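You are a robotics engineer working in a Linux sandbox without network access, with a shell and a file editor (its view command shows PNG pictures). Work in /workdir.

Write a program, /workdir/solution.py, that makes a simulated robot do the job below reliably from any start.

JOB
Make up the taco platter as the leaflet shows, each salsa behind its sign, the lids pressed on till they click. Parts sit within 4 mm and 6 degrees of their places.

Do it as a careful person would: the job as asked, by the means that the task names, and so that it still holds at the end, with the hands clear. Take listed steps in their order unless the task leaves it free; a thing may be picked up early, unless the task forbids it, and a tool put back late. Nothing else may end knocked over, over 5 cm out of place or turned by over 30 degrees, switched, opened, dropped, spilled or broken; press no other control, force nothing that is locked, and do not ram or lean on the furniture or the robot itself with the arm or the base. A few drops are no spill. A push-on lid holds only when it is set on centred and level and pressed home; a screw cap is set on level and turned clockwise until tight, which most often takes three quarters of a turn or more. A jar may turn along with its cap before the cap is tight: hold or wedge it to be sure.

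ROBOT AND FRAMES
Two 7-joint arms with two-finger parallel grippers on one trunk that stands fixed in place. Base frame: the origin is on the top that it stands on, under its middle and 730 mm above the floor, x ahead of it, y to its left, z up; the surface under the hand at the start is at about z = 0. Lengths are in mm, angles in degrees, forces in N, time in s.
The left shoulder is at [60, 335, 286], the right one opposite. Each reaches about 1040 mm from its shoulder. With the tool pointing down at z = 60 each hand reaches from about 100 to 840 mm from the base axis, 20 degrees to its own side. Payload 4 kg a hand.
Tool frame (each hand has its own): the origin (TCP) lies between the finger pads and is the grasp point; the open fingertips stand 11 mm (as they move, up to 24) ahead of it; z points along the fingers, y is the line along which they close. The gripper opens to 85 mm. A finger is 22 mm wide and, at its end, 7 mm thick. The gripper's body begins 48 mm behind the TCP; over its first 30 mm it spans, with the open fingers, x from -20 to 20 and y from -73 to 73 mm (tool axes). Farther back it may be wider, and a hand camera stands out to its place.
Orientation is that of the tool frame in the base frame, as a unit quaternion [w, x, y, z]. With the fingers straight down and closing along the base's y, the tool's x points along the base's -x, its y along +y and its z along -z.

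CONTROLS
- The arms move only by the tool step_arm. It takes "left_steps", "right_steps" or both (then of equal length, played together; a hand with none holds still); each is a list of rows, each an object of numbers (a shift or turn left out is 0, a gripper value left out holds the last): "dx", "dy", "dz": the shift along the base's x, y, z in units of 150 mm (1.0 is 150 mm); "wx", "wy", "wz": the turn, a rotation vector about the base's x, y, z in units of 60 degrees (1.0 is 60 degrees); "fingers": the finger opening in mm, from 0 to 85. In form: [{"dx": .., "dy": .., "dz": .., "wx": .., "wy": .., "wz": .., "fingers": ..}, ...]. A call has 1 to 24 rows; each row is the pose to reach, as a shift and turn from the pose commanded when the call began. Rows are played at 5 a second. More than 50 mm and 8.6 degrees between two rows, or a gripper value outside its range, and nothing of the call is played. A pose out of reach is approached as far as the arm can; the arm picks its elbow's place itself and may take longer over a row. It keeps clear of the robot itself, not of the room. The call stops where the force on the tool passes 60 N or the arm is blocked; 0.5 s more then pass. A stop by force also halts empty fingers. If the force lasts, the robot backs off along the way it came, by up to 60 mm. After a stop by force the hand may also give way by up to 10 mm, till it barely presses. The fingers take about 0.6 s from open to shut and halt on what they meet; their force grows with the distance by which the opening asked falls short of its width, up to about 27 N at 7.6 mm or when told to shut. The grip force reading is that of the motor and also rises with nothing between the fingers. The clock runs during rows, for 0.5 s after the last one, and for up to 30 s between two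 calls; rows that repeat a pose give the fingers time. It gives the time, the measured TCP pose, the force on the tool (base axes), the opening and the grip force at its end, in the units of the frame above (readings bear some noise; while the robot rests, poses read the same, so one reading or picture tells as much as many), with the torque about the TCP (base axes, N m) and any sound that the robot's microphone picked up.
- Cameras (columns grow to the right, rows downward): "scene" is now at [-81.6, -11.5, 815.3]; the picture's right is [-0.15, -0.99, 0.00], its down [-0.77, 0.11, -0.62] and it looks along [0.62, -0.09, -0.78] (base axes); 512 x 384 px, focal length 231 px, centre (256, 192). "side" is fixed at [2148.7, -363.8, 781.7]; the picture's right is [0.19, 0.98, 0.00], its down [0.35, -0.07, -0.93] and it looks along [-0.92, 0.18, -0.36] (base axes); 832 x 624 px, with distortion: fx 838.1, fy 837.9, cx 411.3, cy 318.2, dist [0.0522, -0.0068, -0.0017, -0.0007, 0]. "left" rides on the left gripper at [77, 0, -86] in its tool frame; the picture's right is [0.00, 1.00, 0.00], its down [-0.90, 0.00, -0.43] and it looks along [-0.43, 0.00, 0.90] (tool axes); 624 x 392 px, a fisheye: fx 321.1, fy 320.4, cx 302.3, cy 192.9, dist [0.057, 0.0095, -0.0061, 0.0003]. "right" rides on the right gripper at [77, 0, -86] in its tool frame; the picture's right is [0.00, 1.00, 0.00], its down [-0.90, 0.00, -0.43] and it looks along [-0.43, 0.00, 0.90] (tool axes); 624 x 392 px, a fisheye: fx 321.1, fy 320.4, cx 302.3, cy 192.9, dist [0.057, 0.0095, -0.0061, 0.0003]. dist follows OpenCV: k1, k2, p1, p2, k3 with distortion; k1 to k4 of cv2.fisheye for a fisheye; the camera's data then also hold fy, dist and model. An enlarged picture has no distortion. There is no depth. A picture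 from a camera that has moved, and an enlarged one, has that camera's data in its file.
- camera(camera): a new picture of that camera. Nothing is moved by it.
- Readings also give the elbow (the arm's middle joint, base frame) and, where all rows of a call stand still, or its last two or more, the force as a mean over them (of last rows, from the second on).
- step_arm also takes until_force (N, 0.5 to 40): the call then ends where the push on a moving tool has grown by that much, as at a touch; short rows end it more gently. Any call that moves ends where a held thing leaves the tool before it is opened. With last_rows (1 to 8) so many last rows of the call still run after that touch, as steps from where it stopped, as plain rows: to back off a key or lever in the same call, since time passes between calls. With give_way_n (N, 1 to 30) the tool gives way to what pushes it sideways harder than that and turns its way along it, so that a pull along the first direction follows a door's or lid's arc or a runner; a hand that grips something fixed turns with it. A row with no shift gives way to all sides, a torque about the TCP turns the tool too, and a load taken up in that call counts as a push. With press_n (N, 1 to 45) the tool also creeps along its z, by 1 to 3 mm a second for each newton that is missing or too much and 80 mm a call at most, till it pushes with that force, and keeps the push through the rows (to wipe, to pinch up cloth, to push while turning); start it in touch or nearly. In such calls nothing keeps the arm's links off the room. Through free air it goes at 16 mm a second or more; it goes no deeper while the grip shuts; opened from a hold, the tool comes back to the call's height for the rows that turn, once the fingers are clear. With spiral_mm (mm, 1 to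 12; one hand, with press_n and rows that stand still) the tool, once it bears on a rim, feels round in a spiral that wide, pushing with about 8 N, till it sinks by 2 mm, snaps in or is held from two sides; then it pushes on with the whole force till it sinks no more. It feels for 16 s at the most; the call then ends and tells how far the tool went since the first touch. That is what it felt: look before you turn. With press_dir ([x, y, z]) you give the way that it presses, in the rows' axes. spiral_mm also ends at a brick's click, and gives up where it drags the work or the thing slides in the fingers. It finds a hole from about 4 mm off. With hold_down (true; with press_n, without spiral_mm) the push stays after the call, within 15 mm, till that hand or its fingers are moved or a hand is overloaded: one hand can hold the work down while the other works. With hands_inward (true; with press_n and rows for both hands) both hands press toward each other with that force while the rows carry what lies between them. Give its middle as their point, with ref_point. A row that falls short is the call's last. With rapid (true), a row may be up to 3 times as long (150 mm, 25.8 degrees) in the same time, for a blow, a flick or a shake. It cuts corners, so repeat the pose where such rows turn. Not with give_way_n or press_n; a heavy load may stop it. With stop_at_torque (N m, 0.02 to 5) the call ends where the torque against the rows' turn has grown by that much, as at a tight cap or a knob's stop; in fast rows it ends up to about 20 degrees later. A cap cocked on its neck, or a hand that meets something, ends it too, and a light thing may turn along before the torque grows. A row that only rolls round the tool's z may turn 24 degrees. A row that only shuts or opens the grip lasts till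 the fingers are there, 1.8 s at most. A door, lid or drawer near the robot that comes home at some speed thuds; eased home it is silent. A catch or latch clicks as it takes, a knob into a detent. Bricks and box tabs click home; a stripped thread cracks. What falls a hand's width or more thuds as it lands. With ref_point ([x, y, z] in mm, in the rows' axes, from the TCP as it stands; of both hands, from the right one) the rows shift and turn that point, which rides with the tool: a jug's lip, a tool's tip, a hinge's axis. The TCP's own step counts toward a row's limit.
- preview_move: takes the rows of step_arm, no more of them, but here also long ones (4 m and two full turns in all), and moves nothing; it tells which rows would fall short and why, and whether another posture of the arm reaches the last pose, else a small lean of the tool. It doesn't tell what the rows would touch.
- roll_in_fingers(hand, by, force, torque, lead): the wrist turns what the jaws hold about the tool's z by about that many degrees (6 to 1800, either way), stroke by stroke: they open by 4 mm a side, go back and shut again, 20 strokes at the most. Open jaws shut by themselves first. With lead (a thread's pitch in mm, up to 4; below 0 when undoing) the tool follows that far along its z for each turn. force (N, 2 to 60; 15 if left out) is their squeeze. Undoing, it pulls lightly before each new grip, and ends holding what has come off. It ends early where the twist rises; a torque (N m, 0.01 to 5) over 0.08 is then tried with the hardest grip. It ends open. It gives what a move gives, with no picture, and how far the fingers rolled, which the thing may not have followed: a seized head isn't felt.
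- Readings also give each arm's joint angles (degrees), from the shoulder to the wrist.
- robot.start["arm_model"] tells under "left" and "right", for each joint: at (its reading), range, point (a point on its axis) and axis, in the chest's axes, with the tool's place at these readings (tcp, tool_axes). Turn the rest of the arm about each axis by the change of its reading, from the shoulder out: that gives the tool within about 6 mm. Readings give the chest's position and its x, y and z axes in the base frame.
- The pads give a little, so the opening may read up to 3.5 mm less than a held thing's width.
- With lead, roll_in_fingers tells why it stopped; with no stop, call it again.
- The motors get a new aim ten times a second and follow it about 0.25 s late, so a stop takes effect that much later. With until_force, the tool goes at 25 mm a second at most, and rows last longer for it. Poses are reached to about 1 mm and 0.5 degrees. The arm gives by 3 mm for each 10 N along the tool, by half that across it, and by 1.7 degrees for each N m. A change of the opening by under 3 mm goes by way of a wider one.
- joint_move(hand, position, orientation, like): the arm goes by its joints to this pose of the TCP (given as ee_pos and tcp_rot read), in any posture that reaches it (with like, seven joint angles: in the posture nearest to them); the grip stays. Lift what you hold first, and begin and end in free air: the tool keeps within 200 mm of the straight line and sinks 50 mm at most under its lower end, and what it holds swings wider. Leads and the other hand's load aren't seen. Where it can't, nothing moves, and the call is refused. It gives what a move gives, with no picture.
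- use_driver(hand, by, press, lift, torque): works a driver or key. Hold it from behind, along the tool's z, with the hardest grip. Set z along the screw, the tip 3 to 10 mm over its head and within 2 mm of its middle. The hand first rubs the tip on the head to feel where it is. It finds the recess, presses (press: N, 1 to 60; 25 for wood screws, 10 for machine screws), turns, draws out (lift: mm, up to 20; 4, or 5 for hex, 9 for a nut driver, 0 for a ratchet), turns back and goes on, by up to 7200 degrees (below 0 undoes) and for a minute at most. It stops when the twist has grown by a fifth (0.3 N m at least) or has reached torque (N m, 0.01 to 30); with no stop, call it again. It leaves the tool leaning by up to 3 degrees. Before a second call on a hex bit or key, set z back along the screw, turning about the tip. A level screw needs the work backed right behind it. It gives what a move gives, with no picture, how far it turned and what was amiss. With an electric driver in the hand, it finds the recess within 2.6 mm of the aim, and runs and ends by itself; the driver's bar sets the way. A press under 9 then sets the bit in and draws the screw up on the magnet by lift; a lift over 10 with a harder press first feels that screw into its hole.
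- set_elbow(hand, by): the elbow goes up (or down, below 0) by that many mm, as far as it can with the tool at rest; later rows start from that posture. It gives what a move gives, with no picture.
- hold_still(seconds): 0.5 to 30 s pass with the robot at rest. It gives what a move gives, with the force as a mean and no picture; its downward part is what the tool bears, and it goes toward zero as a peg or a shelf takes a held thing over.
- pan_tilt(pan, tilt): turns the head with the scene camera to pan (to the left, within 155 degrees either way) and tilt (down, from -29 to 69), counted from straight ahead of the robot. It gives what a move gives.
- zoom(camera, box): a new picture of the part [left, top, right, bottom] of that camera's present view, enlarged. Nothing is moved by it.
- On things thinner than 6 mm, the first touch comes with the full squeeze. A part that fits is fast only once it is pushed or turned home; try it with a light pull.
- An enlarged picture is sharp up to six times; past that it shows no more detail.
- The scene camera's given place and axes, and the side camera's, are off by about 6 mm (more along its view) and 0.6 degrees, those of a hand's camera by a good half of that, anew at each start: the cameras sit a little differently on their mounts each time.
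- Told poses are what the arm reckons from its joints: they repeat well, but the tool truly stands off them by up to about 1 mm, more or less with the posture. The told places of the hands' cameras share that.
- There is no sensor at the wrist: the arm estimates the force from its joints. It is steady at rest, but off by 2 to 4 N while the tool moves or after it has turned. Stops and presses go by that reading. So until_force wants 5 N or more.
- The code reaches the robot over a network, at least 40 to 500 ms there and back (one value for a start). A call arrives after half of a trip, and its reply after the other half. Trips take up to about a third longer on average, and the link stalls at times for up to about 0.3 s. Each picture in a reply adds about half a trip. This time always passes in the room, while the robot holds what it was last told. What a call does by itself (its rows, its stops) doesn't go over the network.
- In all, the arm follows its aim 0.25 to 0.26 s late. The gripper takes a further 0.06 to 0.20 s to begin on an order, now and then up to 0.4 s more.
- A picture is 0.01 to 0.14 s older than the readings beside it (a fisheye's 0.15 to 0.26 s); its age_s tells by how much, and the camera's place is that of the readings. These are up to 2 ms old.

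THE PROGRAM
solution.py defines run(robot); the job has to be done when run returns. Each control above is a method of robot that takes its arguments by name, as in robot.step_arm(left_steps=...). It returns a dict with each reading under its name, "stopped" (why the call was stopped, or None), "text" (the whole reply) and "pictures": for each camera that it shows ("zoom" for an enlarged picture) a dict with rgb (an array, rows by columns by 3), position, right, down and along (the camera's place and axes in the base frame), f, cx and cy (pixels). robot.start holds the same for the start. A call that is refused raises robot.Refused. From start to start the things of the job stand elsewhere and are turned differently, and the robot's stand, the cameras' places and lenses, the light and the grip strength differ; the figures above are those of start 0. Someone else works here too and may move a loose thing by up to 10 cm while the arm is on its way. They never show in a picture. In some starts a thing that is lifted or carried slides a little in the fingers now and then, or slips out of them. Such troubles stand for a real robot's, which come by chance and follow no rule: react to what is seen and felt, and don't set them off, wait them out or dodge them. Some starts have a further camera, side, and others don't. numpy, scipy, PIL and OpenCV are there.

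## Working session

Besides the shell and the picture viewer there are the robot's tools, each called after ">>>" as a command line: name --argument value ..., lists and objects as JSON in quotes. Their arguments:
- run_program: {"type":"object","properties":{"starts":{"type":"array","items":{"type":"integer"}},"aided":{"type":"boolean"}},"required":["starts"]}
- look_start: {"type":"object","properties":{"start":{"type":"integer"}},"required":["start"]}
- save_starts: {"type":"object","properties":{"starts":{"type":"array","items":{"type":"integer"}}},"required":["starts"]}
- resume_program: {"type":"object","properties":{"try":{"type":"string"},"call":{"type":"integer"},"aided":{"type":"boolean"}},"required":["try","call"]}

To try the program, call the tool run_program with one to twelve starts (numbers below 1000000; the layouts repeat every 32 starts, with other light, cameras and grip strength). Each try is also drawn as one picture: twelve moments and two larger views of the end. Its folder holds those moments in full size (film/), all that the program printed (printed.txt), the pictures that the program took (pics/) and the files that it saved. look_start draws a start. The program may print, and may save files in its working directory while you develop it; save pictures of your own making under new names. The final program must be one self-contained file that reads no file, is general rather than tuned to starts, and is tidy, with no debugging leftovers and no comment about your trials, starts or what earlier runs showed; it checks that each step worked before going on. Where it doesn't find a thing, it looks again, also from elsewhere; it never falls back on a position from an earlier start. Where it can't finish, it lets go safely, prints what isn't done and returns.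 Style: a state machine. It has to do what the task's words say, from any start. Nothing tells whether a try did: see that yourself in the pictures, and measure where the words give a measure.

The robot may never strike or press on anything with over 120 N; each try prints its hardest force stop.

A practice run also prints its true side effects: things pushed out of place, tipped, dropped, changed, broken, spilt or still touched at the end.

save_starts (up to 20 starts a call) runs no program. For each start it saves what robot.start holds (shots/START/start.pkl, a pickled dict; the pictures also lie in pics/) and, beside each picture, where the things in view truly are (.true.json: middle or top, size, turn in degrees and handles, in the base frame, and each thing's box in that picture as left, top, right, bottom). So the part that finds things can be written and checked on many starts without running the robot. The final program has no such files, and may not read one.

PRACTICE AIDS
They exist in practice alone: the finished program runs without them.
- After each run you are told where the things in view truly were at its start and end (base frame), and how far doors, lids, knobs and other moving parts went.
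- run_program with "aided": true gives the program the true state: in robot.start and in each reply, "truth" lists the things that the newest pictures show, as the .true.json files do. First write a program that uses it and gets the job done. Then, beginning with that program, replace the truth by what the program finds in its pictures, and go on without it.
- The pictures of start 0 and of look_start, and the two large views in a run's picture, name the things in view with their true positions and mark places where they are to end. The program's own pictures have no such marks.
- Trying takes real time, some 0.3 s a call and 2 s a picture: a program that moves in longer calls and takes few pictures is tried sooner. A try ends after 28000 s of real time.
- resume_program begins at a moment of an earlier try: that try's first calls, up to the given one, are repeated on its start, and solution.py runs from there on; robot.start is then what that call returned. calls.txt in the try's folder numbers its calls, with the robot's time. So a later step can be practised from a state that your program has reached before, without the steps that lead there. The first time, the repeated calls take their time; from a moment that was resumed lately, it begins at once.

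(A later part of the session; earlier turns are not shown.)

```bash
cd /workdir && cat src/e_world.py src/f_survey.py
```

```text
# ---------------------------------------------------------------- the bench and what is on it

# Extents about the board's middle: (x from, x to), (y from, y to).
BENCH = ((-430.0, 160.0), (-575.0, 548.0))
MAT = ((-240.0, 130.0), (-470.0, 465.0))
COUNTER_Y, COUNTER_TOP = 564.0, 175.0
AREAS = [(x, y) for y in (-370.0, 0.0, 360.0) for x in (-250.0, 10.0)]
AREA_HALF = np.array([175.0, 215.0])
REACHES = (6, 5, 4, 3, 2, 1.5, 1, 1)


class Solid:
    """A convex obstacle. `slack` is how much nearer than usual the fingers may come to it."""

    def __init__(self, planes, corners, slack=0.0):
        self.planes, self.slack = planes, slack
        self.low, self.high = corners.min(0), corners.max(0)

    @classmethod
    def around(cls, corners, slack=0.0):
        return cls(hull_planes(corners), corners, slack)


def clearance(solids, balls, enough=40.0):
    """The smallest gap between the balls (x, y, z, radius) and the solids, up to `enough`."""
    least = enough
    for solid in solids:
        outside = np.maximum(solid.low - balls[:, :3], balls[:, :3] - solid.high).max(1) - balls[:, 3]
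        near = outside < least - solid.slack
        if near.any():
            gaps = (balls[near, :3] @ solid.planes[:, :3].T + solid.planes[:, 3]).max(1) - balls[near, 3]
            least = min(least, float(np.maximum(gaps, outside[near]).min()) + solid.slack)
    return least


def carry_balls(matrix, balls):
    return np.column_stack([carry(matrix, balls[:, :3]), balls[:, 3]])


def gripper_solids(tool, *openings):
    """A gripper with its wrist and its camera, as an obstacle for the other."""
    hulls = [hull for opening in openings for hull in gripper_hulls(opening, 0.0)]
    hulls += [drum_corners([(46, -310), (46, -75)]), box_corners((30, 102), (-48, 48), (-124, -84))]
    return [Solid.around(carry(tool, hull)) for hull in hulls]


class Thing:
    """A loose part: where it was last seen, where it was last set down, and the place that it fills."""

    def __init__(self, kind, pose):
        self.kind, self.pose = kind, pose
        self.seat = self.place = None

    @property
    def middle(self):
        return carry(self.pose, self.kind.middle)

    @property
    def tilt(self):
        return angle_between(self.pose[:3, 2], Z)

    @property
    def foot(self):
        return float(carry(self.pose, self.kind.corners)[:, 2].min())

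    def fall(self):
        """Takes a thing that lies on its side as one of the fallen kind."""
        self.kind, self.pose, self.seat = FALLEN[self.kind], FALLEN[self.kind].like(self.pose), None
        return self

    def restore(self):
        if isinstance(self.kind, Fallen):
            self.kind, self.pose, self.seat = self.kind.proper, self.pose @ self.kind.own, None

    def surroundings(self, margin):
        corners = carry(self.pose, self.kind.corners)
        return np.vstack([corners + margin * way for way in (X, -X, Y, -Y)])

    def solids(self):
        moved = inverse(self.pose)
        return [Solid(planes @ moved, carry(self.pose, hull)) for planes, hull in zip(self.kind.planes, self.kind.hulls)]


class World:
    """What is known of the bench, and the ways through the air above it."""

    def __init__(self, board):
        self.board = board
        self.leaflet = None
        self.things = []
        self.doubts = []
        self.other_hand = []

    def forget(self, thing):
        """Strikes a thing off, and remembers that it could not be taken where it seemed to be."""
        if thing in self.things:
            self.things.remove(thing)
            self.doubts.append(thing.middle)

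    def on_board(self, x, y, z=0.0):
        return self.board @ frame((x, y, z))

    def on_bench(self, x, y, height=0.0):
        return carry(self.board, (x, y, height - BOARD_TOP))

    def level_under(self, point, margin=0.0):
        """The height of what a thing rests on at a point, with the mat taken as wider by a margin."""
        x, y, _ = carry(inverse(self.board), point)
        if abs(x) < 110 and abs(y) < 170:
            return BOARD_TOP
        return MAT_TOP if all(low - margin < value < high + margin for value, (low, high) in zip((x, y), MAT)) else 0.0

    def fixtures(self):
        def block(x, y, z, slack=0.0):
            return Solid.around(carry(self.board, box_corners(x, y, np.array(z) - BOARD_TOP)), slack)

        solids = [block((-900, BENCH[0][1]), BENCH[1], (-40, 0), 3.0),
                  block(*MAT, (-40, MAT_TOP), 3.0),
                  block((-110, 110), (-170, 170), (-40, BOARD_TOP), 3.0),
                  block((SLOT_X - 6.5, SLOT_X + 6.5), (-142, 142), (0, BOARD_TOP + SLOT_HEIGHT)),
                  block((-1200, 900), (-900, BENCH[1][0]), (-40, 1500), -4.0),
                  block((-1200, 260), (COUNTER_Y, 1200), (-40, COUNTER_TOP), -4.0),
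                  block((-1200, 260), (COUNTER_Y + 45, 1200), (-40, COUNTER_TOP + 100), -4.0)]
        if self.leaflet is None:
            solids.append(block((-520, -300), (-330, 330), (0, 265)))
        else:
            card = carry(self.leaflet, box_corners((0,), (-212, 212), (0, 300)))
            solids.append(Solid.around(np.vstack([card, card * (1, 1, 0) - (0, 0, 5)]), -4.0))
        return solids

    def movables(self, *ignored):
        return self.other_hand + [solid for thing in self.things if thing not in ignored for solid in thing.solids()]

    def solids(self, *ignored):
        return self.fixtures() + self.movables(*ignored)

    def vacant(self, thing, solids):
        """Whether a thing would lie on the bench with its core clear of the solids."""
        x, y, _ = carry(inverse(self.board), thing.middle)
        level = self.level_under(thing.middle, 8.0)
        rise, berth = (16, 1) if level == BOARD_TOP else (12, 9)
        low = max(thing.foot, level) + rise
        core = np.array([(*thing.middle[:2], z, 0.0) for z in (low, max(low, thing.middle[2]))])
        return BENCH[0][0] < x < BENCH[0][1] and BENCH[1][0] < y < BENCH[1][1] and clearance(solids, core) > berth

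    def masked(self, shot, *ignored):
        """The shot with the known things, apart from the ignored ones, as blinds."""
        shot = copy.copy(shot)
        shot.blinds = shot.blinds + [solid.planes for solid in self.movables(*ignored)]
        return shot

    def travel(self, hand, goal, fingers=None, load=None, ignored=()):
        """Takes the tool to a pose, with the elbow up and the joints unwound for a long way."""
        hand.lift_elbow()
        if hand.wound and np.linalg.norm(goal[:2, 3] - hand.tool[:2, 3]) > 130:
            bearing = -hand.outward * np.clip(-hand.outward * hand.bearing(hand.tool), 10, 40)
            self.glide(hand, hand.raised(bearing, 345), fingers, load, ignored)
            hand.lift_elbow()
            for inward, reach in ((15, 420), (25, 460), (5, 440), (35, 400)):
                with contextlib.suppress(Setback):
                    if hand.wound:
                        hand.unwind(hand.raised(-hand.outward * inward, reach))
        self.glide(hand, goal, fingers, load, ignored)
        hand.lift_elbow()

    def glide(self, hand, goal, fingers, load, ignored):
        """Takes the tool to a pose by the lowest clear way. `load` is points held, in the tool frame."""
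        start, solids = hand.tool, self.solids(*ignored)
        body = np.vstack([gripper_balls(opening) for opening in {hand.opening, hand.opening if fingers is None else fingers}])
        if load is not None:
            body = np.vstack([body, np.column_stack([load, np.zeros(len(load))])])

        def room(poses):
            return clearance(solids, np.vstack([part for pose in poses for part in (carry_balls(pose, body), hand.arm_balls(pose))]))

        if room([goal]) < -5:
            raise Setback(f"no room for the {hand.side} hand")
        wanted = min(10.0, room([start]) - 1, room([goal]) - 1)
        limit = max(1.0, hand.strain(start), hand.strain(goal)) + 0.1
        x, y, _ = carry(inverse(self.board), (start[:3, 3] + goal[:3, 3]) / 2)
        open_air = self.on_bench(np.clip(x, -140, -40), np.clip(y, -400, 400), min(start[2, 3], goal[2, 3]))
        detours = [[], [frame(start[:3, 3], goal[:3, :3])], [frame(goal[:3, 3], start[:3, :3])],
                   [frame(open_air, start[:3, :3]), frame(open_air, goal[:3, :3])]]
        best = (-np.inf, None)
        for lift, detour in sorted(itertools.product((0, 15, 30, 50, 75, 105, 140, 190, 260), range(4)),
                                   key=lambda option: option[0] + 35 * option[1]):
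            level = min(start[2, 3], goal[2, 3]) + lift
            way = [shifted(pose, max(level - pose[2, 3], 0) * Z) for pose in [start] + detours[detour] + [goal]] + [goal]
            way = [pose for before, pose in zip([start] + way, way) if not np.allclose(before, pose, atol=1e-3)] or [goal]
            poses = hand.through(way, 20.0)
            merit = room(poses) - 40 * max(0.0, max(hand.strain(pose) for pose in poses) - limit)
            best = max(best, (merit, way), key=lambda option: option[0])
            if merit >= wanted:
                break
        if room(hand.through(best[1], 20.0)) < min(wanted, 0.0) - 2:
            raise Setback(f"no clear way for the {hand.side} hand")
        hand.move(*best[1], fingers=fingers)

    def vantage(self, hand, target, distance, yaws=None, leans=(-12, 0, 12, 24, 36), above=9.0, like=None):
        """The handiest clear tool pose from which the camera sees a point, turned `like` the present one or another."""
        solids, body, like = self.solids(), gripper_balls(85.0), hand.tool if like is None else like
        yaws = lean_and_yaw(like[:3, :3])[1] + np.arange(-180, 180, 20) if yaws is None else yaws

        def cost(option):
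            pose, lean = option
            turning = abs(hand.twist(pose) - hand.twist(like))
            room = clearance(solids, np.vstack([carry_balls(pose, body), hand.arm_balls(pose)]))
            return (100 * max(0.0, hand.strain(pose) - 0.6) + 2 * max(0.0, 25 - room) + 0.1 * turning + 0.1 * abs(lean)
                    + 0.3 * max(0.0, 14 - hand.slope(pose)))

        return min(((hand.viewpoint(target, distance, yaw, lean, above), lean) for yaw in yaws for lean in leans), key=cost)[0]


def find_board(shots):
    """The board's rough pose: the best fit of its rectangle to the wood colour in a picture."""
    cell, best = 4.0, (0.0, None)
    x, y = np.meshgrid(np.arange(200, 1000, cell), np.arange(-600, 600, cell), indexing="ij")
    for shot in shots:
        pixels = shot.project(np.stack([x, y, np.full_like(x, BOARD_TOP)], -1))
        rgb, seen = shot.sample(pixels, 0.7), shot.holds(pixels)
        grey = np.median(rgb[seen], axis=0)
        wood = np.float32(has_colour(rgb / grey * 128, "wood") & seen)
        for yaw in np.arange(-20, 21, 2.0):
            grid = np.stack(np.meshgrid(*[np.arange(-60, 61) * cell] * 2, indexing="ij"), -1)
            outside = (np.abs(grid @ turn(Z, yaw)[:2, :2]) - (110, 170)).max(-1)
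            kernel = np.float32((outside <= 0) * 1.0 - (outside > 0) * (outside < 30))
            score = cv2.filter2D(wood, -1, kernel / (outside <= 0).sum(), borderType=cv2.BORDER_CONSTANT)
            at = np.unravel_index(np.argmax(score), score.shape)
            if score[at] > best[0]:
                best = (score[at], frame((x[at], y[at], BOARD_TOP), turn(Z, yaw)))
    return best[1] if best[0] > 0.45 else None


def balance(shot, world):
    """Colour gains that make the mat around the board a middle grey."""
    ring = [world.on_bench(-130, y, MAT_TOP) for y in range(-200, 201, 25)]
    ring += [world.on_bench(x, y, MAT_TOP) for x in range(-110, 111, 20) for y in (-195, 190)]
    ring = np.array(ring)[unblocked(shot, np.array(ring))]
    return np.median(shot.sample(shot.project(ring), 1.5), axis=0) if len(ring) > 8 else None


def judge(kind, shots, pose):
    """How well the pictures bear out a thing at a pose; above zero it counts as seen."""
    edges, count = edge_support(kind.outline, shots, pose)
    if count < 24:
        return -1.0
    return edges - kind.least_support - 1.5 * max(0.0, 0.7 - colour_support(kind.outline, shots, pose))


def settle(kind, shots, start, world):
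    """Fits a thing that rests somewhere, preferring it level on the bench. Returns its merit and its pose."""
    free = fit(kind.outline, shots, start, (8, 8, 6, 10, 10, 6), REACHES)
    tilt, nearest = angle_between(free[:3, 2], Z), min((0.0, MAT_TOP, BOARD_TOP), key=lambda z: abs(z - free[2, 3]))
    options = [(0.14 if tilt < 7 and abs(free[2, 3] - nearest) < 7 else 0.04, free)]
    if tilt < 25:
        top = carry(free, kind.height * Z)
        sight, expected = top - shots[-1].camera[:3, 3], world.level_under(top)
        for level in {expected, nearest}:
            foot = top + sight * (level + kind.height - top[2]) / sight[2] - kind.height * Z
            if abs(level - free[2, 3]) < 18:
                pose = frame(foot, turn_between(free[:3, 2], Z) @ free[:3, :3])
                options.append((0.06 * (level != expected), fit(kind.outline, shots, pose, (8, 8, 0.5, 0.3, 0.3, 6), REACHES[2:])))
    doubt, merit, pose = max(((doubt, judge(kind, shots, pose), pose) for doubt, pose in options),
                             key=lambda option: option[1] - option[0])
    return merit - min(doubt, 0.04), kind.righted(pose, shots[-1])


def detect(kind, plans, world, count, solids):
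    """The likeliest things of a kind that the plans show clear of the solids, as (merit, pose)."""
    found = []
    for tilt in kind.tilts():
        searches = [plan.search(kind.outline, kind.attitudes(tilt), min(0.6 * kind.radius, 25)) for plan in plans]
        starts = ((shot, start) for _, shot, start in heapq.merge(*searches, key=lambda option: -option[0])
                  if world.vacant(Thing(kind, start), solids))
        found += [settle(kind, [shot], start, world) for shot, start in itertools.islice(starts, 2 * count + 2)]
    found = [(merit, pose) for merit, pose in found if merit > 0 and -12 < Thing(kind, pose).foot < 90]
    return sorted(found, key=lambda option: -option[0])


def measure(thing, shots, world):
    """Finds a thing anew close to where it is thought to be; the last picture has to show it. Returns the merit."""
    kind, shots = thing.kind, [world.masked(shot, thing) for shot in shots]
    options = [settle(kind, shots, thing.pose, world)]
    for rock in kind.rocks if thing.seat is not None else ():
        start = thing.seat @ frame(rotation=turn(Y, rock))
        pose = fit(kind.outline, shots, start, kind.sway, REACHES[2:] if rock else (8,) + REACHES, thing.seat[:3, :3])
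        options.append((judge(kind, shots, pose) + 0.1, pose))
    if max(merit for merit, _ in options) < 0.2:
        plan = Plan(shots[-1], thing.middle, kind.radius + 35, thing.foot)
        options += [settle(kind, shots, pose, world) for _, pose in detect(kind, [plan], world, 1, [])[:3]]
    merit, pose = max(options, key=lambda option: option[0])
    if min(merit + 0.1 * (len(shots) > 1), judge(kind, shots[-1:], pose) + 0.05) < 0:
        raise Setback(f"the {kind.title} is not seen where it was")
    thing.pose = kind.turned_like(pose, thing.pose)
    return merit


def find_leaflet(shot, world):
    """The leaflet's pose and its order of salsas, or None where they cannot be made out."""
    def posed(x, y, yaw):
        return frame(world.on_bench(x, y, 3.0), world.board[:3, :3] @ turn(Z, yaw) @ turn(Y, -LEAFLET_LEAN))

    grey = cv2.GaussianBlur(shot.rgb.mean(2), (0, 0), 2.0)
    offsets = LEAFLET.inward * np.sign(LEAFLET.tint[:, :1]) * 7.0
    shifts = np.array([(x, y, 0) for x in np.arange(-420, -200, 7.0) for y in np.arange(-200, 201, 7.0)])
    options = []
    for yaw in np.arange(-30, 31, 3.0):
        light, dark = (shot.project(carry(posed(0, 0, yaw), LEAFLET.point + way * offsets)
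                                    + (shifts @ world.board[:3, :3].T)[:, None]).astype(np.float32) for way in (1, -1))
        step = cv2.remap(grey, light, None, cv2.INTER_LINEAR) - cv2.remap(grey, dark, None, cv2.INTER_LINEAR)
        score = (np.clip(step, -40, 40) * (shot.holds(light) & shot.holds(dark))).mean(1)
        options.append((score.max(), yaw, shifts[np.argmax(score)]))
    for _, yaw, shift in sorted(options, key=lambda option: -option[0])[:3]:
        pose = fit(LEAFLET, [shot], posed(shift[0], shift[1], yaw), (15, 15, 2, 0.3, 1, 5), (14, 10, 7, 5, 3, 2, 2))
        cups = carry(pose, DRAWN_CUPS)
        if edge_support(LEAFLET, [shot], pose)[0] < 0.4 or not unblocked(shot, cups).all():
            continue
        colours = shot.sample(shot.project(cups), 1.5)
        colours /= colours.sum(1, keepdims=True)
        inks = np.array([(0.52, 0.26, 0.22), (0.33, 0.44, 0.23), (0.48, 0.34, 0.18), (0.34, 0.34, 0.32)])
        gaps = np.linalg.norm(colours[:, None] - inks, axis=2)
        places, salsas = linear_sum_assignment(gaps)
        if gaps[places, salsas].max() < 0.11:
            return pose, [SALSAS[k] for k in salsas]
    return None


# ---------------------------------------------------------------- getting to know the bench

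KIT = [(RACK, 1), (RAIL, 1), (TACO, 3), (LIME, 2), (LID, 4)] + [(kind, 1) for kind in (*CUPS.values(), *SIGNS.values())]
SURVEY_YAWS = ((-20, 0, 20), (-80, -60, 60, 80), (-130, -110, 110, 130))


class Scout:
    """Moves the hand cameras about to calibrate them and to find things."""

    def __init__(self, rig):
        self.rig = rig
        self.world = None
        self.order = None
        self.working = None
        self.calibrated = []
        self.misses = 0

    def find_bench(self):
        shot = Shot(self.rig.robot.start["pictures"]["scene"])
        for hand in self.rig.hands.values():
            hand.move(shifted(hand.tool, max(0.0, 335 - hand.tool[2, 3]) * Z), fingers=85)
        board = find_board([shot])
        for pan in (0, 20, -20):
            if board is None:
                self.rig.call("pan_tilt", pan=pan, tilt=50)
                shots = [Shot(self.rig.call("camera", camera="scene")["pictures"]["scene"])]
                board = find_board(shots + [hand.look() for hand in self.rig.hands.values()])
        if board is None:
            raise Setback("the serving board is not in sight")
        self.world = World(board)

    def park(self, hand):
        self.world.travel(hand, frame((470, hand.outward * 372, 335), aimed(0.0)), fingers=85)

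    def back_off(self):
        """Takes the working hand up out of trouble and parks it."""
        hand = self.working
        hand.play(hand.through([shifted(hand.tool, np.clip(260 - hand.tool[2, 3], 1, 80) * Z)], 20.0))
        self.park(hand)

    def engage(self, hand):
        """Makes room for a hand by parking the other."""
        if self.working is not hand:
            self.park(next(other for other in self.rig.hands.values() if other is not hand))
            self.working = hand

    def calibrate(self, hand):
        """Finds how the camera truly sits on the hand, from views of the board all round."""
        self.engage(hand)
        world, out, shots = self.world, hand.outward, []
        for x, y, yaw, lean in ((-120, 150, -135, 0), (-70, -10, -75, 0), (-140, -40, -10, 18), (-90, 190, 55, 0)):
            pose = frame(world.on_bench(x, out * y, 245), aimed(out * yaw, lean))
            while hand.strain(pose) > 0.5 and np.linalg.norm(pose[:2, 3] - hand.shoulder[:2]) > 450:
                pose = shifted(pose, -10 * heading(hand.bearing(pose)))
            world.travel(hand, pose, fingers=85)
            shots.append(hand.look(carry(world.board, box_corners((-115, 115), (-175, 175), (0,)))))
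        greys = [grey for grey in (balance(shot, world) for shot in shots) if grey is not None]
        if greys:
            hand.gains = hand.gains * 128 / np.median(greys, axis=0)
        for shot in shots:
            plan = Plan(shot, world.board[:3, 3], 220.0, BOARD_TOP)
            yaw = azimuth(world.board[:3, 0])
            for _, _, start in itertools.islice(plan.search(BOARD, [spin(yaw + k) for k in range(-4, 5)], 30), 1):
                board = fit(BOARD, shots, start, (8, 8, 0.1, 0.02, 0.02, 2), (8, 6, 5, 4, 3, 2, 2, 1.2, 1, 0.8),
                            mount_spread=(3, 3, 3, 0.4, 0.4, 0.4))
                if edge_support(BOARD, shots, board)[0] > 0.5:
                    return self.agree(hand, frame(np.r_[board[:2, 3], BOARD_TOP], turn(Z, azimuth(board[:3, 0]))))
                hand.mount[:] = np.eye(4)
        raise Setback(f"the {hand.side} camera could not make out the board")

    def agree(self, hand, board):
        """Takes the board as the first hand finds it, and shifts the second hand's readings to match."""
        if self.calibrated:
            hand.offset = self.world.board[:3, 3] - board[:3, 3]
            hand.aim = shifted(hand.aim, hand.offset)
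            board = stepped(board, step_between(board, self.world.board) * (1, 1, 1, 0.5, 0.5, 0.5))
        self.world.board = board
        self.calibrated.append(hand)

    def read_leaflet(self, hand):
        self.engage(hand)
        for x, y in ((-160, 0), (-130, 70), (-130, -70), (-100, 0)):
            self.world.travel(hand, frame(self.world.on_bench(x, y, 250), aimed(0.0, -8.0)), fingers=85)
            found = find_leaflet(hand.look(), self.world)
            if found:
                self.world.leaflet, self.order = found
                return
        raise Setback("the leaflet could not be read")

    def view_area(self, centre, half, distance, yaws=None):
        hand = self.rig.hands["left" if centre[1] > self.world.board[1, 3] else "right"]
        self.engage(hand)
        self.world.travel(hand, self.world.vantage(hand, centre, distance, yaws), fingers=85)
        return hand.look(centre + box_corners((-half[0], half[0]), (-half[1], half[1]), (0,)))

    def missing(self, kind):
        return dict(KIT)[kind] - sum(thing.kind is kind for thing in self.world.things)

    def enter(self, plans, witnesses=()):
        """Adds the missing things that the plans show, and that the witnesses' pictures bear out."""
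        world = self.world
        for kind in [kind for kind, _ in KIT if self.missing(kind)]:
            found = detect(kind, plans, world, self.missing(kind), world.solids())
            if witnesses:
                found = [settle(kind, [world.masked(shot) for shot in witnesses], pose, world) for _, pose in found[:4]]
            things = [(merit, Thing(kind, kind.turned_like(pose, world.board))) for merit, pose in found if merit > 0]
            looks = self.missing(kind) + 2
            for merit, thing in sorted(things, key=lambda option: self.doubt(option[1]) - option[0]):
                if self.missing(kind) and world.vacant(thing, world.solids()):
                    sure = merit - self.doubt(thing) > 0.2
                    looks -= not sure
                    if sure or looks >= 0 and self.confirm(thing):
                        world.things.append(thing)

    def confirm(self, thing):
        """Whether a closer look bears out a thing that was seen only faintly; each vain search lowers the bar."""
        try:
            shot = self.view_area(thing.middle, np.full(2, thing.kind.radius + 25), 215 + 0.6 * thing.kind.radius)
            if measure(thing, [shot], self.world) > 0.12 - 0.04 * self.misses:
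                return True
        except Setback as setback:
            print(f"Second look: {setback}.")
        self.world.doubts.append(thing.middle)
        return False

    def doubt(self, thing):
        return 0.15 * sum(np.linalg.norm(thing.middle - point) < 30 for point in self.world.doubts)

    def take_stock(self, yaws, areas=AREAS):
        """Looks over the bench for whatever is missing."""
        centres = [self.world.on_bench(x, y, MAT_TOP) for x, y in areas]
        shots = [self.view_area(centre, AREA_HALF, 400.0, yaws) for centre in centres]
        self.enter([Plan(shot, centre, AREA_HALF + 60, MAT_TOP / 2) for shot, centre in zip(shots, centres)])

    def look_round(self, point):
        """Looks from two sides for whatever is missing near a point, on the bench or on top of other things."""
        centre, half = np.r_[point[:2], MAT_TOP], np.full(2, 165.0)
        shots = [self.view_area(centre, half, 330.0)]
        yaw = lean_and_yaw(shots[0].tool[:3, :3])[1]
        shots.append(self.view_area(centre, half, 330.0, yaw + np.array([-100, -80, -60, 60, 80, 100])))
        self.enter([Plan(shot, centre, half + 40, level) for shot in shots for level in (6.0, 34.0, 62.0)], shots)

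    def clutter(self, side):
        """Points, as balls, where the mat on one side of the board does not look bare."""
        centre, half = self.world.on_bench(-60, side * 240, MAT_TOP), np.array([200.0, 250.0])
        plan = Plan(self.view_area(centre, half, 430.0, (-20, 0, 20)), centre, half, MAT_TOP)
        rough = (plan.strength((0, 0, 0)).max(0) > 0.45) | (plan.pooled(~plan.seen) > 0)
        rough[[0, -1]] = rough[:, [0, -1]] = True
        points = plan.low + np.argwhere(rough) * plan.CELL
        return np.column_stack([points, np.full(len(points), MAT_TOP + 18), np.zeros(len(points))])
```

```bash
cd /workdir && cat src/g_grips.py; cat harness.py; cat t_job.py
```

```text
# ---------------------------------------------------------------- choosing how to hold a thing

CRUISE, WORST_GRIP = 96.0, 60.0


class Place:
    """Where a thing is to rest: an offset from a landmark, which is another place or the board.

    `lip` is how far above its seat the thing first meets what guides it in.
    """

    def __init__(self, name, kind, offset, lip, landmark=None):
        self.name, self.kind, self.offset, self.lip, self.landmark = name, kind, offset, lip, landmark
        self.thing = None

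    def pose(self, world):
        return (world.board if self.landmark is None else self.landmark.thing.pose) @ self.offset


def stopover(world, kind, pose):
    return Place("stopover", kind, inverse(world.board) @ pose, SLOT_HEIGHT)


class Grip:
    """One way to take a thing and set it down: `hold` is the tool's pose in the thing's frame.

    The spins turn that frame about its own axis; the gaps are the fingers' room on either side.
    """

    def __init__(self, cost, hand, hold, take, put):
        self.cost, self.hand, self.hold = cost, hand, hold
        (self.take_spin, self.take_gap), (self.put_spin, self.put_gap) = take, put


def hold_on(kind, contact, lean):
    """The tool's pose on a thing, with the pads' lowest corner at its floor and close under the contact."""
    rotation = aimed(0.0, lean)
    sin, cos, way = np.sin(np.radians(abs(lean))), np.cos(np.radians(lean)), 1.0 if lean >= 0 else -1.0
    depth = (contact[2] - kind.floor - 11 * sin) / cos
    ahead = max(depth * sin - 11 * cos, -2.5 * cos / max(sin, 1e-6))
    corner = np.array([contact[0] + way * ahead, contact[1], kind.floor])
    return frame(corner - rotation @ (-way * 11, 0, tip_depth(kind.width)), rotation)


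@functools.cache
def holds(kind, contacts, rolls=(0.0,)):
    """The tool's poses on a kind of thing with their costs, the straightest first."""
    count, found = int(kind.most_lean / 5), []
    shares = np.arange(-count, count + 1) / max(count, 1)
    for share, contact, roll, side in itertools.product(shares, contacts, rolls, (0, 180) if isinstance(kind, Fallen) else (0,)):
        lean, contact = share * kind.most_lean, turn(Z, side) @ contact
        rolled = frame(contact, turn(X, roll)) @ frame(-contact)
        found.append((6 * share ** 2 + 0.04 * max(0.0, -lean) + abs(roll), spin(side) @ rolled @ hold_on(kind, contact, lean)))
    return sorted(found, key=lambda option: option[0])


def lifted(tool, rise):
    """The tool raised in the plane of its pads."""
    way = Z - tool[:3, 1] * np.clip(tool[2, 1], -0.5, 0.5)
    return shifted(tool, way * rise / way[2])


def over(tool, load=None):
    """The tool raised until its fingers and its load clear everything that stands on the bench."""
    points = np.array([(x, y, 24.0) for x in (-11, 11) for y in (-45, 45)])
    lowest = carry(tool, points if load is None else np.vstack([points, load]))[:, 2].min()
    return lifted(tool, max(CRUISE - lowest, 12.0))


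def drawn_back(tool, by=65.0):
    return tool @ frame((0, 0, -by))


def rate(hand, tool, width, load, solids):
    """The cost of gripping or letting go at a tool pose, and the gap that the fingers can open by."""
    high = over(tool, load)
    strain = max(hand.strain(tool), hand.strain(high))
    if strain > 1:
        return np.inf, 0.0
    ramp = [lifted(tool, rise) for rise in (0, 10, 22, 40)] + [high]
    fixed = np.vstack([carry_balls(tool, gripper_balls(width)), hand.arm_balls(tool), hand.arm_balls(high)])
    best = (np.inf, 0.0)
    for gap in (9.0, 6.0, 3.5):
        body = gripper_balls(width + 2 * gap)
        room = clearance(solids, np.vstack([fixed] + [carry_balls(pose, body) for pose in ramp]), 4.0)
        if room > -3:
            best = min(best, (6 * strain ** 2 + 0.35 * (9 - gap) + 0.7 * (4 - room) ** 2, gap))
        if room >= 4:
            break
    return best


def best_spin(hand, kind, hold, pose, spins, solids, bound, laden=False):
    """The cost of holding a thing at a pose, with its best spin and gap; None for these where it exceeds the bound."""
    options, load = [], carry(inverse(hold), kind.corners) if laden else None
    for degrees in spins if bound > 0 else ():
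        tool = pose @ spin(degrees) @ hold
        ease = 0.006 * abs(hand.twist(tool)) + (angle_between(tool[:3, 2], -Z) / 40) ** 2 + 20 * tool[2, 1] ** 2
        ease += 0.04 * max(0.0, 12 - hand.slope(shifted(tool, 90 * Z)))
        options.append((ease + 6 * hand.strain(tool) ** 2, ease, degrees, tool))
    found = (bound, None)
    for least, ease, degrees, tool in sorted(options, key=lambda option: option[0]):
        if least < found[0]:
            cost, gap = rate(hand, tool, kind.width, load, solids)
            found = min(found, (cost + ease, (degrees, gap)), key=lambda option: option[0])
    return found


def shunned(hand, hold, failed):
    return sum(2.0 for grip in failed if grip.hand is hand and angle_apart(grip.hold, hold) < 8)


def plan_grip(hands, thing, target, solids, failed=()):
    """The best grip by which one hand can bring a thing to a pose, or None; it shuns grips like the failed ones."""
    kind, best = thing.kind, None
    for (base, hold), hand in itertools.product(holds(kind, kind.grip_at, kind.rolls), hands):
        base += shunned(hand, hold, failed)
        bound = (best.cost if best else WORST_GRIP) - base
        put_cost, put = best_spin(hand, kind, hold, target, kind.spins(), solids, bound, laden=True)
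        take_cost, take = best_spin(hand, kind, hold, thing.pose, kind.spins(), solids, bound - put_cost)
        if take:
            best = Grip(base + put_cost + take_cost, hand, hold, take, put)
    return best


class Handover:
    """Plans how one hand picks up a fallen thing and the other takes it over to bring it to a pose."""
    GAP, COST = 7.0, 3.0

    def __init__(self, world, giver, taker, kind, target, solids):
        self.giver, self.taker, self.kind, self.solids = giver, taker, kind, solids
        self.point = np.array([np.clip(world.board[0, 3] - 185, 400, 500), 0.0, 180.0])
        self.puts = []
        for base, hold in holds(kind.proper, kind.proper.catch_at or kind.proper.grip_at):
            cost, put = best_spin(taker, kind.proper, hold, target, kind.proper.spins(), solids, WORST_GRIP, laden=True)
            self.puts += [(base + cost, hold, put)] * (put is not None)
        self.puts.sort(key=lambda option: option[0])

    def pick(self, thing, failed):
        """The giver's best grip, or None."""
        takes, best = [], None
        for base, hold in holds(self.kind, self.kind.grip_at) if self.puts else ():
            cost, take = best_spin(self.giver, self.kind, hold, thing.pose, [0.0], self.solids, WORST_GRIP)
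            takes += [(base + cost + shunned(self.giver, hold, failed), hold, take)] * (take is not None)
        for cost, hold, take in sorted(takes, key=lambda option: option[0]):
            catch, _ = self.catch(hold, (best.cost if best else WORST_GRIP) - self.COST - cost)
            if catch:
                best = Grip(self.COST + cost + catch.cost, self.giver, hold, take, (0.0, self.GAP))
        return best

    def catch(self, given, bound=WORST_GRIP):
        """The taker's best grip on a thing that the giver holds at `given`, and the giver's tool pose for it."""
        proper, given, best = self.kind.proper, inverse(self.kind.own) @ given, (None, None)
        hindrance = gripper_solids(given, self.kind.width, self.kind.width + 2 * self.GAP)
        body = np.vstack([gripper_balls(proper.width), gripper_balls(proper.width + 2 * self.GAP)])
        for (base, hold, put), degrees in itertools.product(self.puts, proper.spins()):
            caught = spin(degrees) @ hold
            room = clearance(hindrance, carry_balls(caught, body), 12.0) if base < bound else 0.0
            for yaw in (0, -20, 20, -40, 40) if room > 3 else ():
                meeting = self.meeting(given, caught, yaw)
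                cost = base + 0.03 * abs(yaw) + 0.08 * (12 - room) ** 2
                if cost < bound:
                    cost += self.effort(self.giver, meeting @ given) + self.effort(self.taker, meeting @ caught)
                if cost < bound:
                    bound, best = cost, (Grip(cost, self.taker, hold, (degrees, self.GAP), put), meeting @ given)
        return best

    def meeting(self, given, caught, yaw):
        """The thing's pose at which both tools lean alike, each toward its own side."""
        up, across = unit(-given[:3, 2] - caught[:3, 2]), unit(caught[:3, 2] - given[:3, 2]) * self.giver.outward
        return frame(self.point, turn(Z, yaw) @ np.array([np.cross(across, up), across, up]))

    def effort(self, hand, tool):
        strain = max(hand.strain(tool), hand.strain(drawn_back(tool)))
        if strain > 0.9 or clearance(self.solids, np.vstack([carry_balls(tool, gripper_balls(85.0)), hand.arm_balls(tool)])) < 10:
            return np.inf
        return 6 * strain ** 2 + 0.006 * abs(hand.twist(tool))


def bare_spots(world, kind, clutter, solids):
    """Poses in which a thing can rest on the bare mat, the roomiest first and none much like another."""
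    found = []
    for x, y in itertools.product(np.arange(MAT[0][0] + 45, MAT[0][1] - 40, 20), np.arange(MAT[1][0] + 50, MAT[1][1] - 45, 20)):
        point = world.on_bench(x, y, MAT_TOP)
        inside = np.all((point[:2] > clutter[:, :2].min(0)) & (point[:2] < clutter[:, :2].max(0)))
        if inside and clearance(solids, np.r_[point[:2], MAT_TOP + 12, 0.0][None]) > 5:
            near = clutter[np.linalg.norm(clutter[:, :2] - point[:2], axis=1) < kind.radius + 50]
            for attitude in kind.attitudes(kind.tilts()[0], 45.0):
                pose = frame(point, world.board[:3, :3]) @ attitude
                room = clearance(Thing(kind, pose).solids(), near, 45.0) if len(near) else 45.0
                found += [(room - 0.02 * abs(y), pose)] * (room > 10)
    spots = []
    for _, pose in sorted(found, key=lambda option: -option[0]):
        if all(np.linalg.norm(pose[:3, 3] - spot[:3, 3]) > 90 or angle_apart(pose, spot) > 20 for spot in spots):
            spots.append(pose)
    return spots


def platter(order):
    """The places of the platter, in the order of the leaflet's steps."""
    rack = Place("rack", RACK, frame((*RACK_AT, 0)), PIN_HEIGHT)
    rail = Place("rail", RAIL, frame((*RAIL_AT, 0)), PIN_HEIGHT)
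    tacos = [Place(f"taco {k + 1}", TACO, frame((0, y, 3)), 28.0, rack) for k, y in enumerate(VALLEYS[::-1])]
    limes = [Place(f"lime {k + 1}", LIME, frame((x, y, 0)), 7.0) for k, (x, y) in enumerate(RINGS[::-1])]
    cups = [Place(f"{colour} cup", CUPS[colour], frame((0, y, 0)), 14.0, rail) for colour, y in zip(order, STATIONS)]
    lids = [Place(f"lid of the {cup.name}", LID, frame((0, 0, LID_SEAT)), 9.0, cup) for cup in cups]
    signs = [Place(f"{colour} sign", SIGNS[colour], frame((SLOT_X, y, 0)), SLOT_HEIGHT) for colour, y in zip(order, STATIONS)]
    return [rack, rail] + tacos + limes + cups + lids + signs
# ---- dev harness (never in the final program)
import pickle, time, glob, os, io, sys
np.set_printoptions(suppress=True,precision=2,linewidth=220)
_kk=lambda k:(k.name+'F'*isinstance(k,Fallen),k.colour)
_KINDS={_kk(k):k for k in [k for k,_ in KIT]+list(FALLEN.values())}
_DEV={'n':0,'k':0}
def _reduce(self): return (_mk,(type(self).__name__,),self.__dict__)
def _key(r): return '%.1f_%.1f_%.1f'%(r['t'],r['left_ee_pos'][0],r['right_ee_pos'][1])
def _freeze(o,seen):
    if isinstance(o,Kind): return ('K',*_kk(o))
    if o is _DEV['robot']: return ('R',)
    if isinstance(o,Shot): o._blurred={}
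    if type(o).__name__ in globals() and type(o) is globals()[type(o).__name__] and hasattr(o,'__dict__') and not isinstance(o,(type,Exception)):
        if hasattr(type(o),'__members__'): return ('E',type(o).__name__,o.name)
        if id(o) in seen: return ('ref',id(o))
        seen.add(id(o)); return ('O',type(o).__name__,id(o),{k:_freeze(v,seen) for k,v in o.__dict__.items() if k not in('pictures',)})
    if isinstance(o,dict): return ('D',type(o).__name__,[(_freeze(k,seen),_freeze(v,seen)) for k,v in o.items() if k not in ('pictures','truth')])
    if isinstance(o,(list,tuple,set)): return ('L',type(o).__name__,[_freeze(v,seen) for v in o])
    if callable(o) or isinstance(o,Exception): return ('V',None)
    return ('V',o)
def _thaw(f,made):
    if f[0]=='K': return _KINDS[f[1],f[2]]
    if f[0]=='R': return _DEV['robot']
    if f[0]=='E': return globals()[f[1]][f[2]]
    if f[0]=='ref': return made[f[1]]
    if f[0]=='O':
        o=made[f[2]]=object.__new__(globals()[f[1]]); o.__dict__.update({k:_thaw(v,made) for k,v in f[3].items()}); return o
    if f[0]=='D':
        import collections
        return (collections.Counter if f[1]=='Counter' else dict)({_thaw(k,made):_thaw(v,made) for k,v in f[2]})
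    if f[0]=='L': return {'list':list,'tuple':tuple,'set':set}[f[1]](_thaw(v,made) for v in f[2])
    return f[1]
def checkpoint(obj,rig,label=''):
    pickle.dump((_DEV['n'],_freeze(obj,set())),open('ck_%s.pkl'%_key(rig.readings),'wb')); print('== ck call',_DEV['n'],'t',round(rig.readings['t']),label,flush=True)
def restore(robot):
    _DEV['robot']=robot
    if robot.start['t']<0.5: return None
    me=np.array([float(v) for v in _key(robot.start).split('_')])
    c=sorted((round(float(np.abs(np.array([float(v) for v in f.split('ck_')[1][:-4].split('_')])-me).sum()),1),-os.path.getmtime(f),f) for f in glob.glob('/workdir/runs/*/ck_*.pkl'))
    fs=[c[0][2]]; print('restored',c[0][0],fs[0],me)
    _DEV['n'],f=pickle.load(open(fs[-1],'rb')); return _thaw(f,{})
_call=Rig.call
def _logged(self,control,**a):
    try: r=_call(self,control,**a)
    except Exception as e: dbg('  refused',control,e); raise
    _DEV['n']+=1
    if r.get('truth'): _DEV['truth']=r['truth']
    if control not in('zoom','camera'):
        side=a.get('hand') or ('left' if 'left_steps' in a else 'right')
        extra=[l for l in r['text'].splitlines() if any(w in l.lower() for w in('sound','click','thud','crack','heard'))]
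        with open('log.txt','a') as f: print(_DEV['n'],round(r.get('t',0),1),control,side[0],len(a.get(side+'_steps',())),{k:v for k,v in a.items() if 'steps' not in k and k not in('position','orientation','like','hand')},r.get(side+'_ee_pos'),'F',r.get(side+'_wrist_force'),'w',r.get(side+'_width'),r.get(side+'_finger_force'),'elb',np.round(r.get(side+'_elbow',0)),'j',np.round(r.get(side+'_joint angles',0)),r['stopped'],extra,file=f)
        if control=='joint_move': dbg('  unwound',_DEV['n'],np.round(r.get(side+'_joint angles',0)))
        if r['stopped'] and 'until_force' not in a or r.get('heard'): dbg('  call',_DEV['n'],r['stopped'],r.get('heard'))
    return r
Rig.call=_logged
_look=Hand.look
def _looked(self,points=None):
    s=_look(self,points); s.id=_DEV['n']
    pickle.dump(dict(side=self.side,tool=s.tool,told=s.told.copy(),opening=self.opening,mount=self.mount.copy(),gains=self.gains,joints=self.reading('joint angles'),elbow=self.reading('elbow'),truth=_DEV.get('truth')),open('pics/%03d.look'%s.id if os.path.isdir('pics') else 'look%03d.look'%s.id,'wb')); return s
Hand.look=_looked
def mark(shot,outline,pose,color=(255,0,255)):
    imgs=_DEV.setdefault('imgs',{})
    if shot.id not in imgs:
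        if len(imgs)>6: imgs.pop(min(imgs))
        imgs[shot.id]=np.clip(shot.rgb,0,255).astype(np.uint8)[:,:,::-1].copy()
    img=imgs[shot.id]; W=carry(pose,outline.point[outline.showing(carry(inverse(pose),shot.camera[:3,3]))])
    if len(W): W=W[unblocked(shot,W)]
    for u in shot.project(W): cv2.circle(img,tuple(int(v) for v in np.round(u*8)),9,color,-1,cv2.LINE_AA,3)
    cv2.imwrite('m%04d.jpg'%shot.id,img,[1,90])
def six(m): return np.r_[m[:3,3],rotation_vector(m[:3,:3])]
def vs_truth(thing):
    T=_DEV.get('truth') or []
    if not T or thing.kind is LID: return ''
    t=min(T,key=lambda t:np.linalg.norm(np.array(t['centre'])-thing.middle))
    return 'truth %s d=%s tilt %.1f/%s'%(t['name'],(thing.middle-t['centre']).round(1),thing.tilt,t['tilt'])
def dbg(*a):
    with open('dbg.txt','a') as f: print(*a,file=f)
def vs_truth(thing):
    T=_DEV.get('truth') or []
    if not T or thing.kind is LID: return ''
    t=min(T,key=lambda t:np.linalg.norm(np.array(t['centre'])-thing.middle))
    return '| %s d=%s tilt %.1f/%s'%(t['name'],(thing.middle-t['centre']).round(1),thing.tilt,t['tilt'])
def _wrap():
    global measure
    m,sl,sp,ph,cg=measure,Porter.see_load,Porter.see_place,Porter.press_home,Porter.take
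    def measure(thing,shots,world):
        b=thing.pose.copy()
        pickle.dump((_kk(thing.kind),b,thing.seat,[s.id for s in shots],world.board,[(_kk(t.kind),t.pose) for t in world.things if t is not thing]),open('in%04d_m%d.pkl'%(shots[-1].id,world.things.index(thing) if thing in world.things else 99),'wb'))
        try: return m(thing,shots,world)
        finally:
            s=world.masked(shots[-1],thing); mark(s,thing.kind.outline,thing.pose)
            dbg('  measure',s.id,thing.kind.title,six(inverse(b)@thing.pose).round(1),'merit %.2f'%judge(thing.kind,[s],thing.pose),vs_truth(thing))
    def see_load(self,shot):
        b=self.held.copy()
        pickle.dump((_kk(self.kind),b),open('in%04d_l.pkl'%shot.id,'wb'))
        try: sl(self,shot)
        finally:
            o=self.kind.gripped(self.hand.opening); p=shot.tool@self.held; mark(shot,o,p)
            dbg('  load',shot.id,six(inverse(b)@self.held).round(1),'sup %.2f'%edge_support(o,[shot],p)[0],vs_truth(self.thing))
    def see_place(self,shots):
        place=self.place; r=sp(self,shots); l=place.landmark.thing if place.landmark else None; o=l.kind.outline if l else BOARD
        s=self.world.masked(shots[-1],l,self.thing); mark(s,o,r@inverse(place.offset),(0,255,0))
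        dbg('  place',six(inverse(place.pose(self.world))@r).round(1),np.round(edge_support(o,[s],r@inverse(place.offset)),2)); return r
    def press_home(self,goal):
        a=step_between(goal,self.hand.tool)[:3].round(1); f=self.hand.force; r=ph(self,goal); dbg('  seated',a,f,step_between(goal,self.hand.tool)[:3].round(1),self.hand.rig.sounds,r); return r
    def take(self):
        g=self.grip; dbg('  grip',g.hand.side,'lean',-lean_and_yaw(g.hold[:3,:3])[0][1].round(),'cost %.1f'%g.cost,g.take_spin,g.put_spin,g.take_gap,g.put_gap,self.place.name)
        try: cg(self)
        finally: dbg('  width',self.hand.opening,self.hand.reading('finger_force'))
    co=Porter.close_on
    def close_on(self):
        if self.origin is None: g=self.grip; dbg('  catch',g.hand.side,'lean',-lean_and_yaw(g.hold[:3,:3])[0][1].round(),'cost %.1f'%g.cost,g.take_spin,g.put_spin,self.place.name)
        try: co(self)
        finally:
            if self.origin is None: dbg('  width',self.hand.opening,self.hand.force)
    Porter.close_on=close_on
    Porter.see_load,Porter.see_place,Porter.press_home,Porter.take=see_load,see_place,press_home,take
    for st in State:
        if st is State.DONE: continue
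        def w(self,f=getattr(Job,st.name.lower()),st=st):
            if st in (State.CHOOSE,State.HAND_OVER,State.PUT,State.RELEASE,State.INSPECT):
                pickle.dump((_DEV['n'],_freeze(self,set())),open('ck_%s.pkl'%_key(self.rig.readings),'wb'))
            t0=time.process_time(); n=_DEV['n']; t=self.rig.readings['t']
            if st is not State.CHOOSE: dbg(st.name,'@',n,'t',round(t))
            try: return f(self)
            except BAD_DATA: dbg(__import__('traceback').format_exc()); print('BAD DATA'); raise
            except Setback as e: dbg('  SETBACK',e); print(self.place and self.place.name,'@',_DEV['n'],end=': '); raise
            finally:
                _DEV['cpu']=_DEV.get('cpu',0)+time.process_time()-t0
                if st is State.CHOOSE: dbg('CHOOSE @',n,'t',round(t),self.place and self.place.name,'cpu %.1f'%(time.process_time()-t0))
                if st in(State.SURVEY,State.SEARCH) and self.world:
                    dbg('  board',self.world.board[:3,3].round(1),self.scout.order,[h.mount[:3,3].round(1) for h in self.hands],self.hands[1].offset)
                    for th in self.world.things:
                        if st is State.SURVEY or th.kind is self.place.kind: dbg('   ',th.kind.title,th.middle.round(),round(th.tilt),vs_truth(th))
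        setattr(Job,st.name.lower(),w)
_wrap()
def run(robot):
    w0=time.time(); job=restore(robot)
    if job:
        job.rig.readings.update(robot.start)
        for h in job.hands: h.aim=h.tool
        job.world.other_hand=[]; job.scout.misses=0
        job.failed_grips=collections.defaultdict(list,job.failed_grips)
    else: job=Job(robot)
    STOP=globals().get('STOP_AFTER')
    if STOP:
        ch=Job.choose
        Job.choose=lambda self: State.DONE if any(p.name==STOP and p.thing for p in self.places) else ch(self)
    try: job.run()
    finally: print('t',round(job.rig.readings['t']),'calls',_DEV['n'],'cpu',round(_DEV.get('cpu',0)),'real',round(time.time()-w0),'MB',__import__('resource').getrusage(0).ru_maxrss//1024)
```

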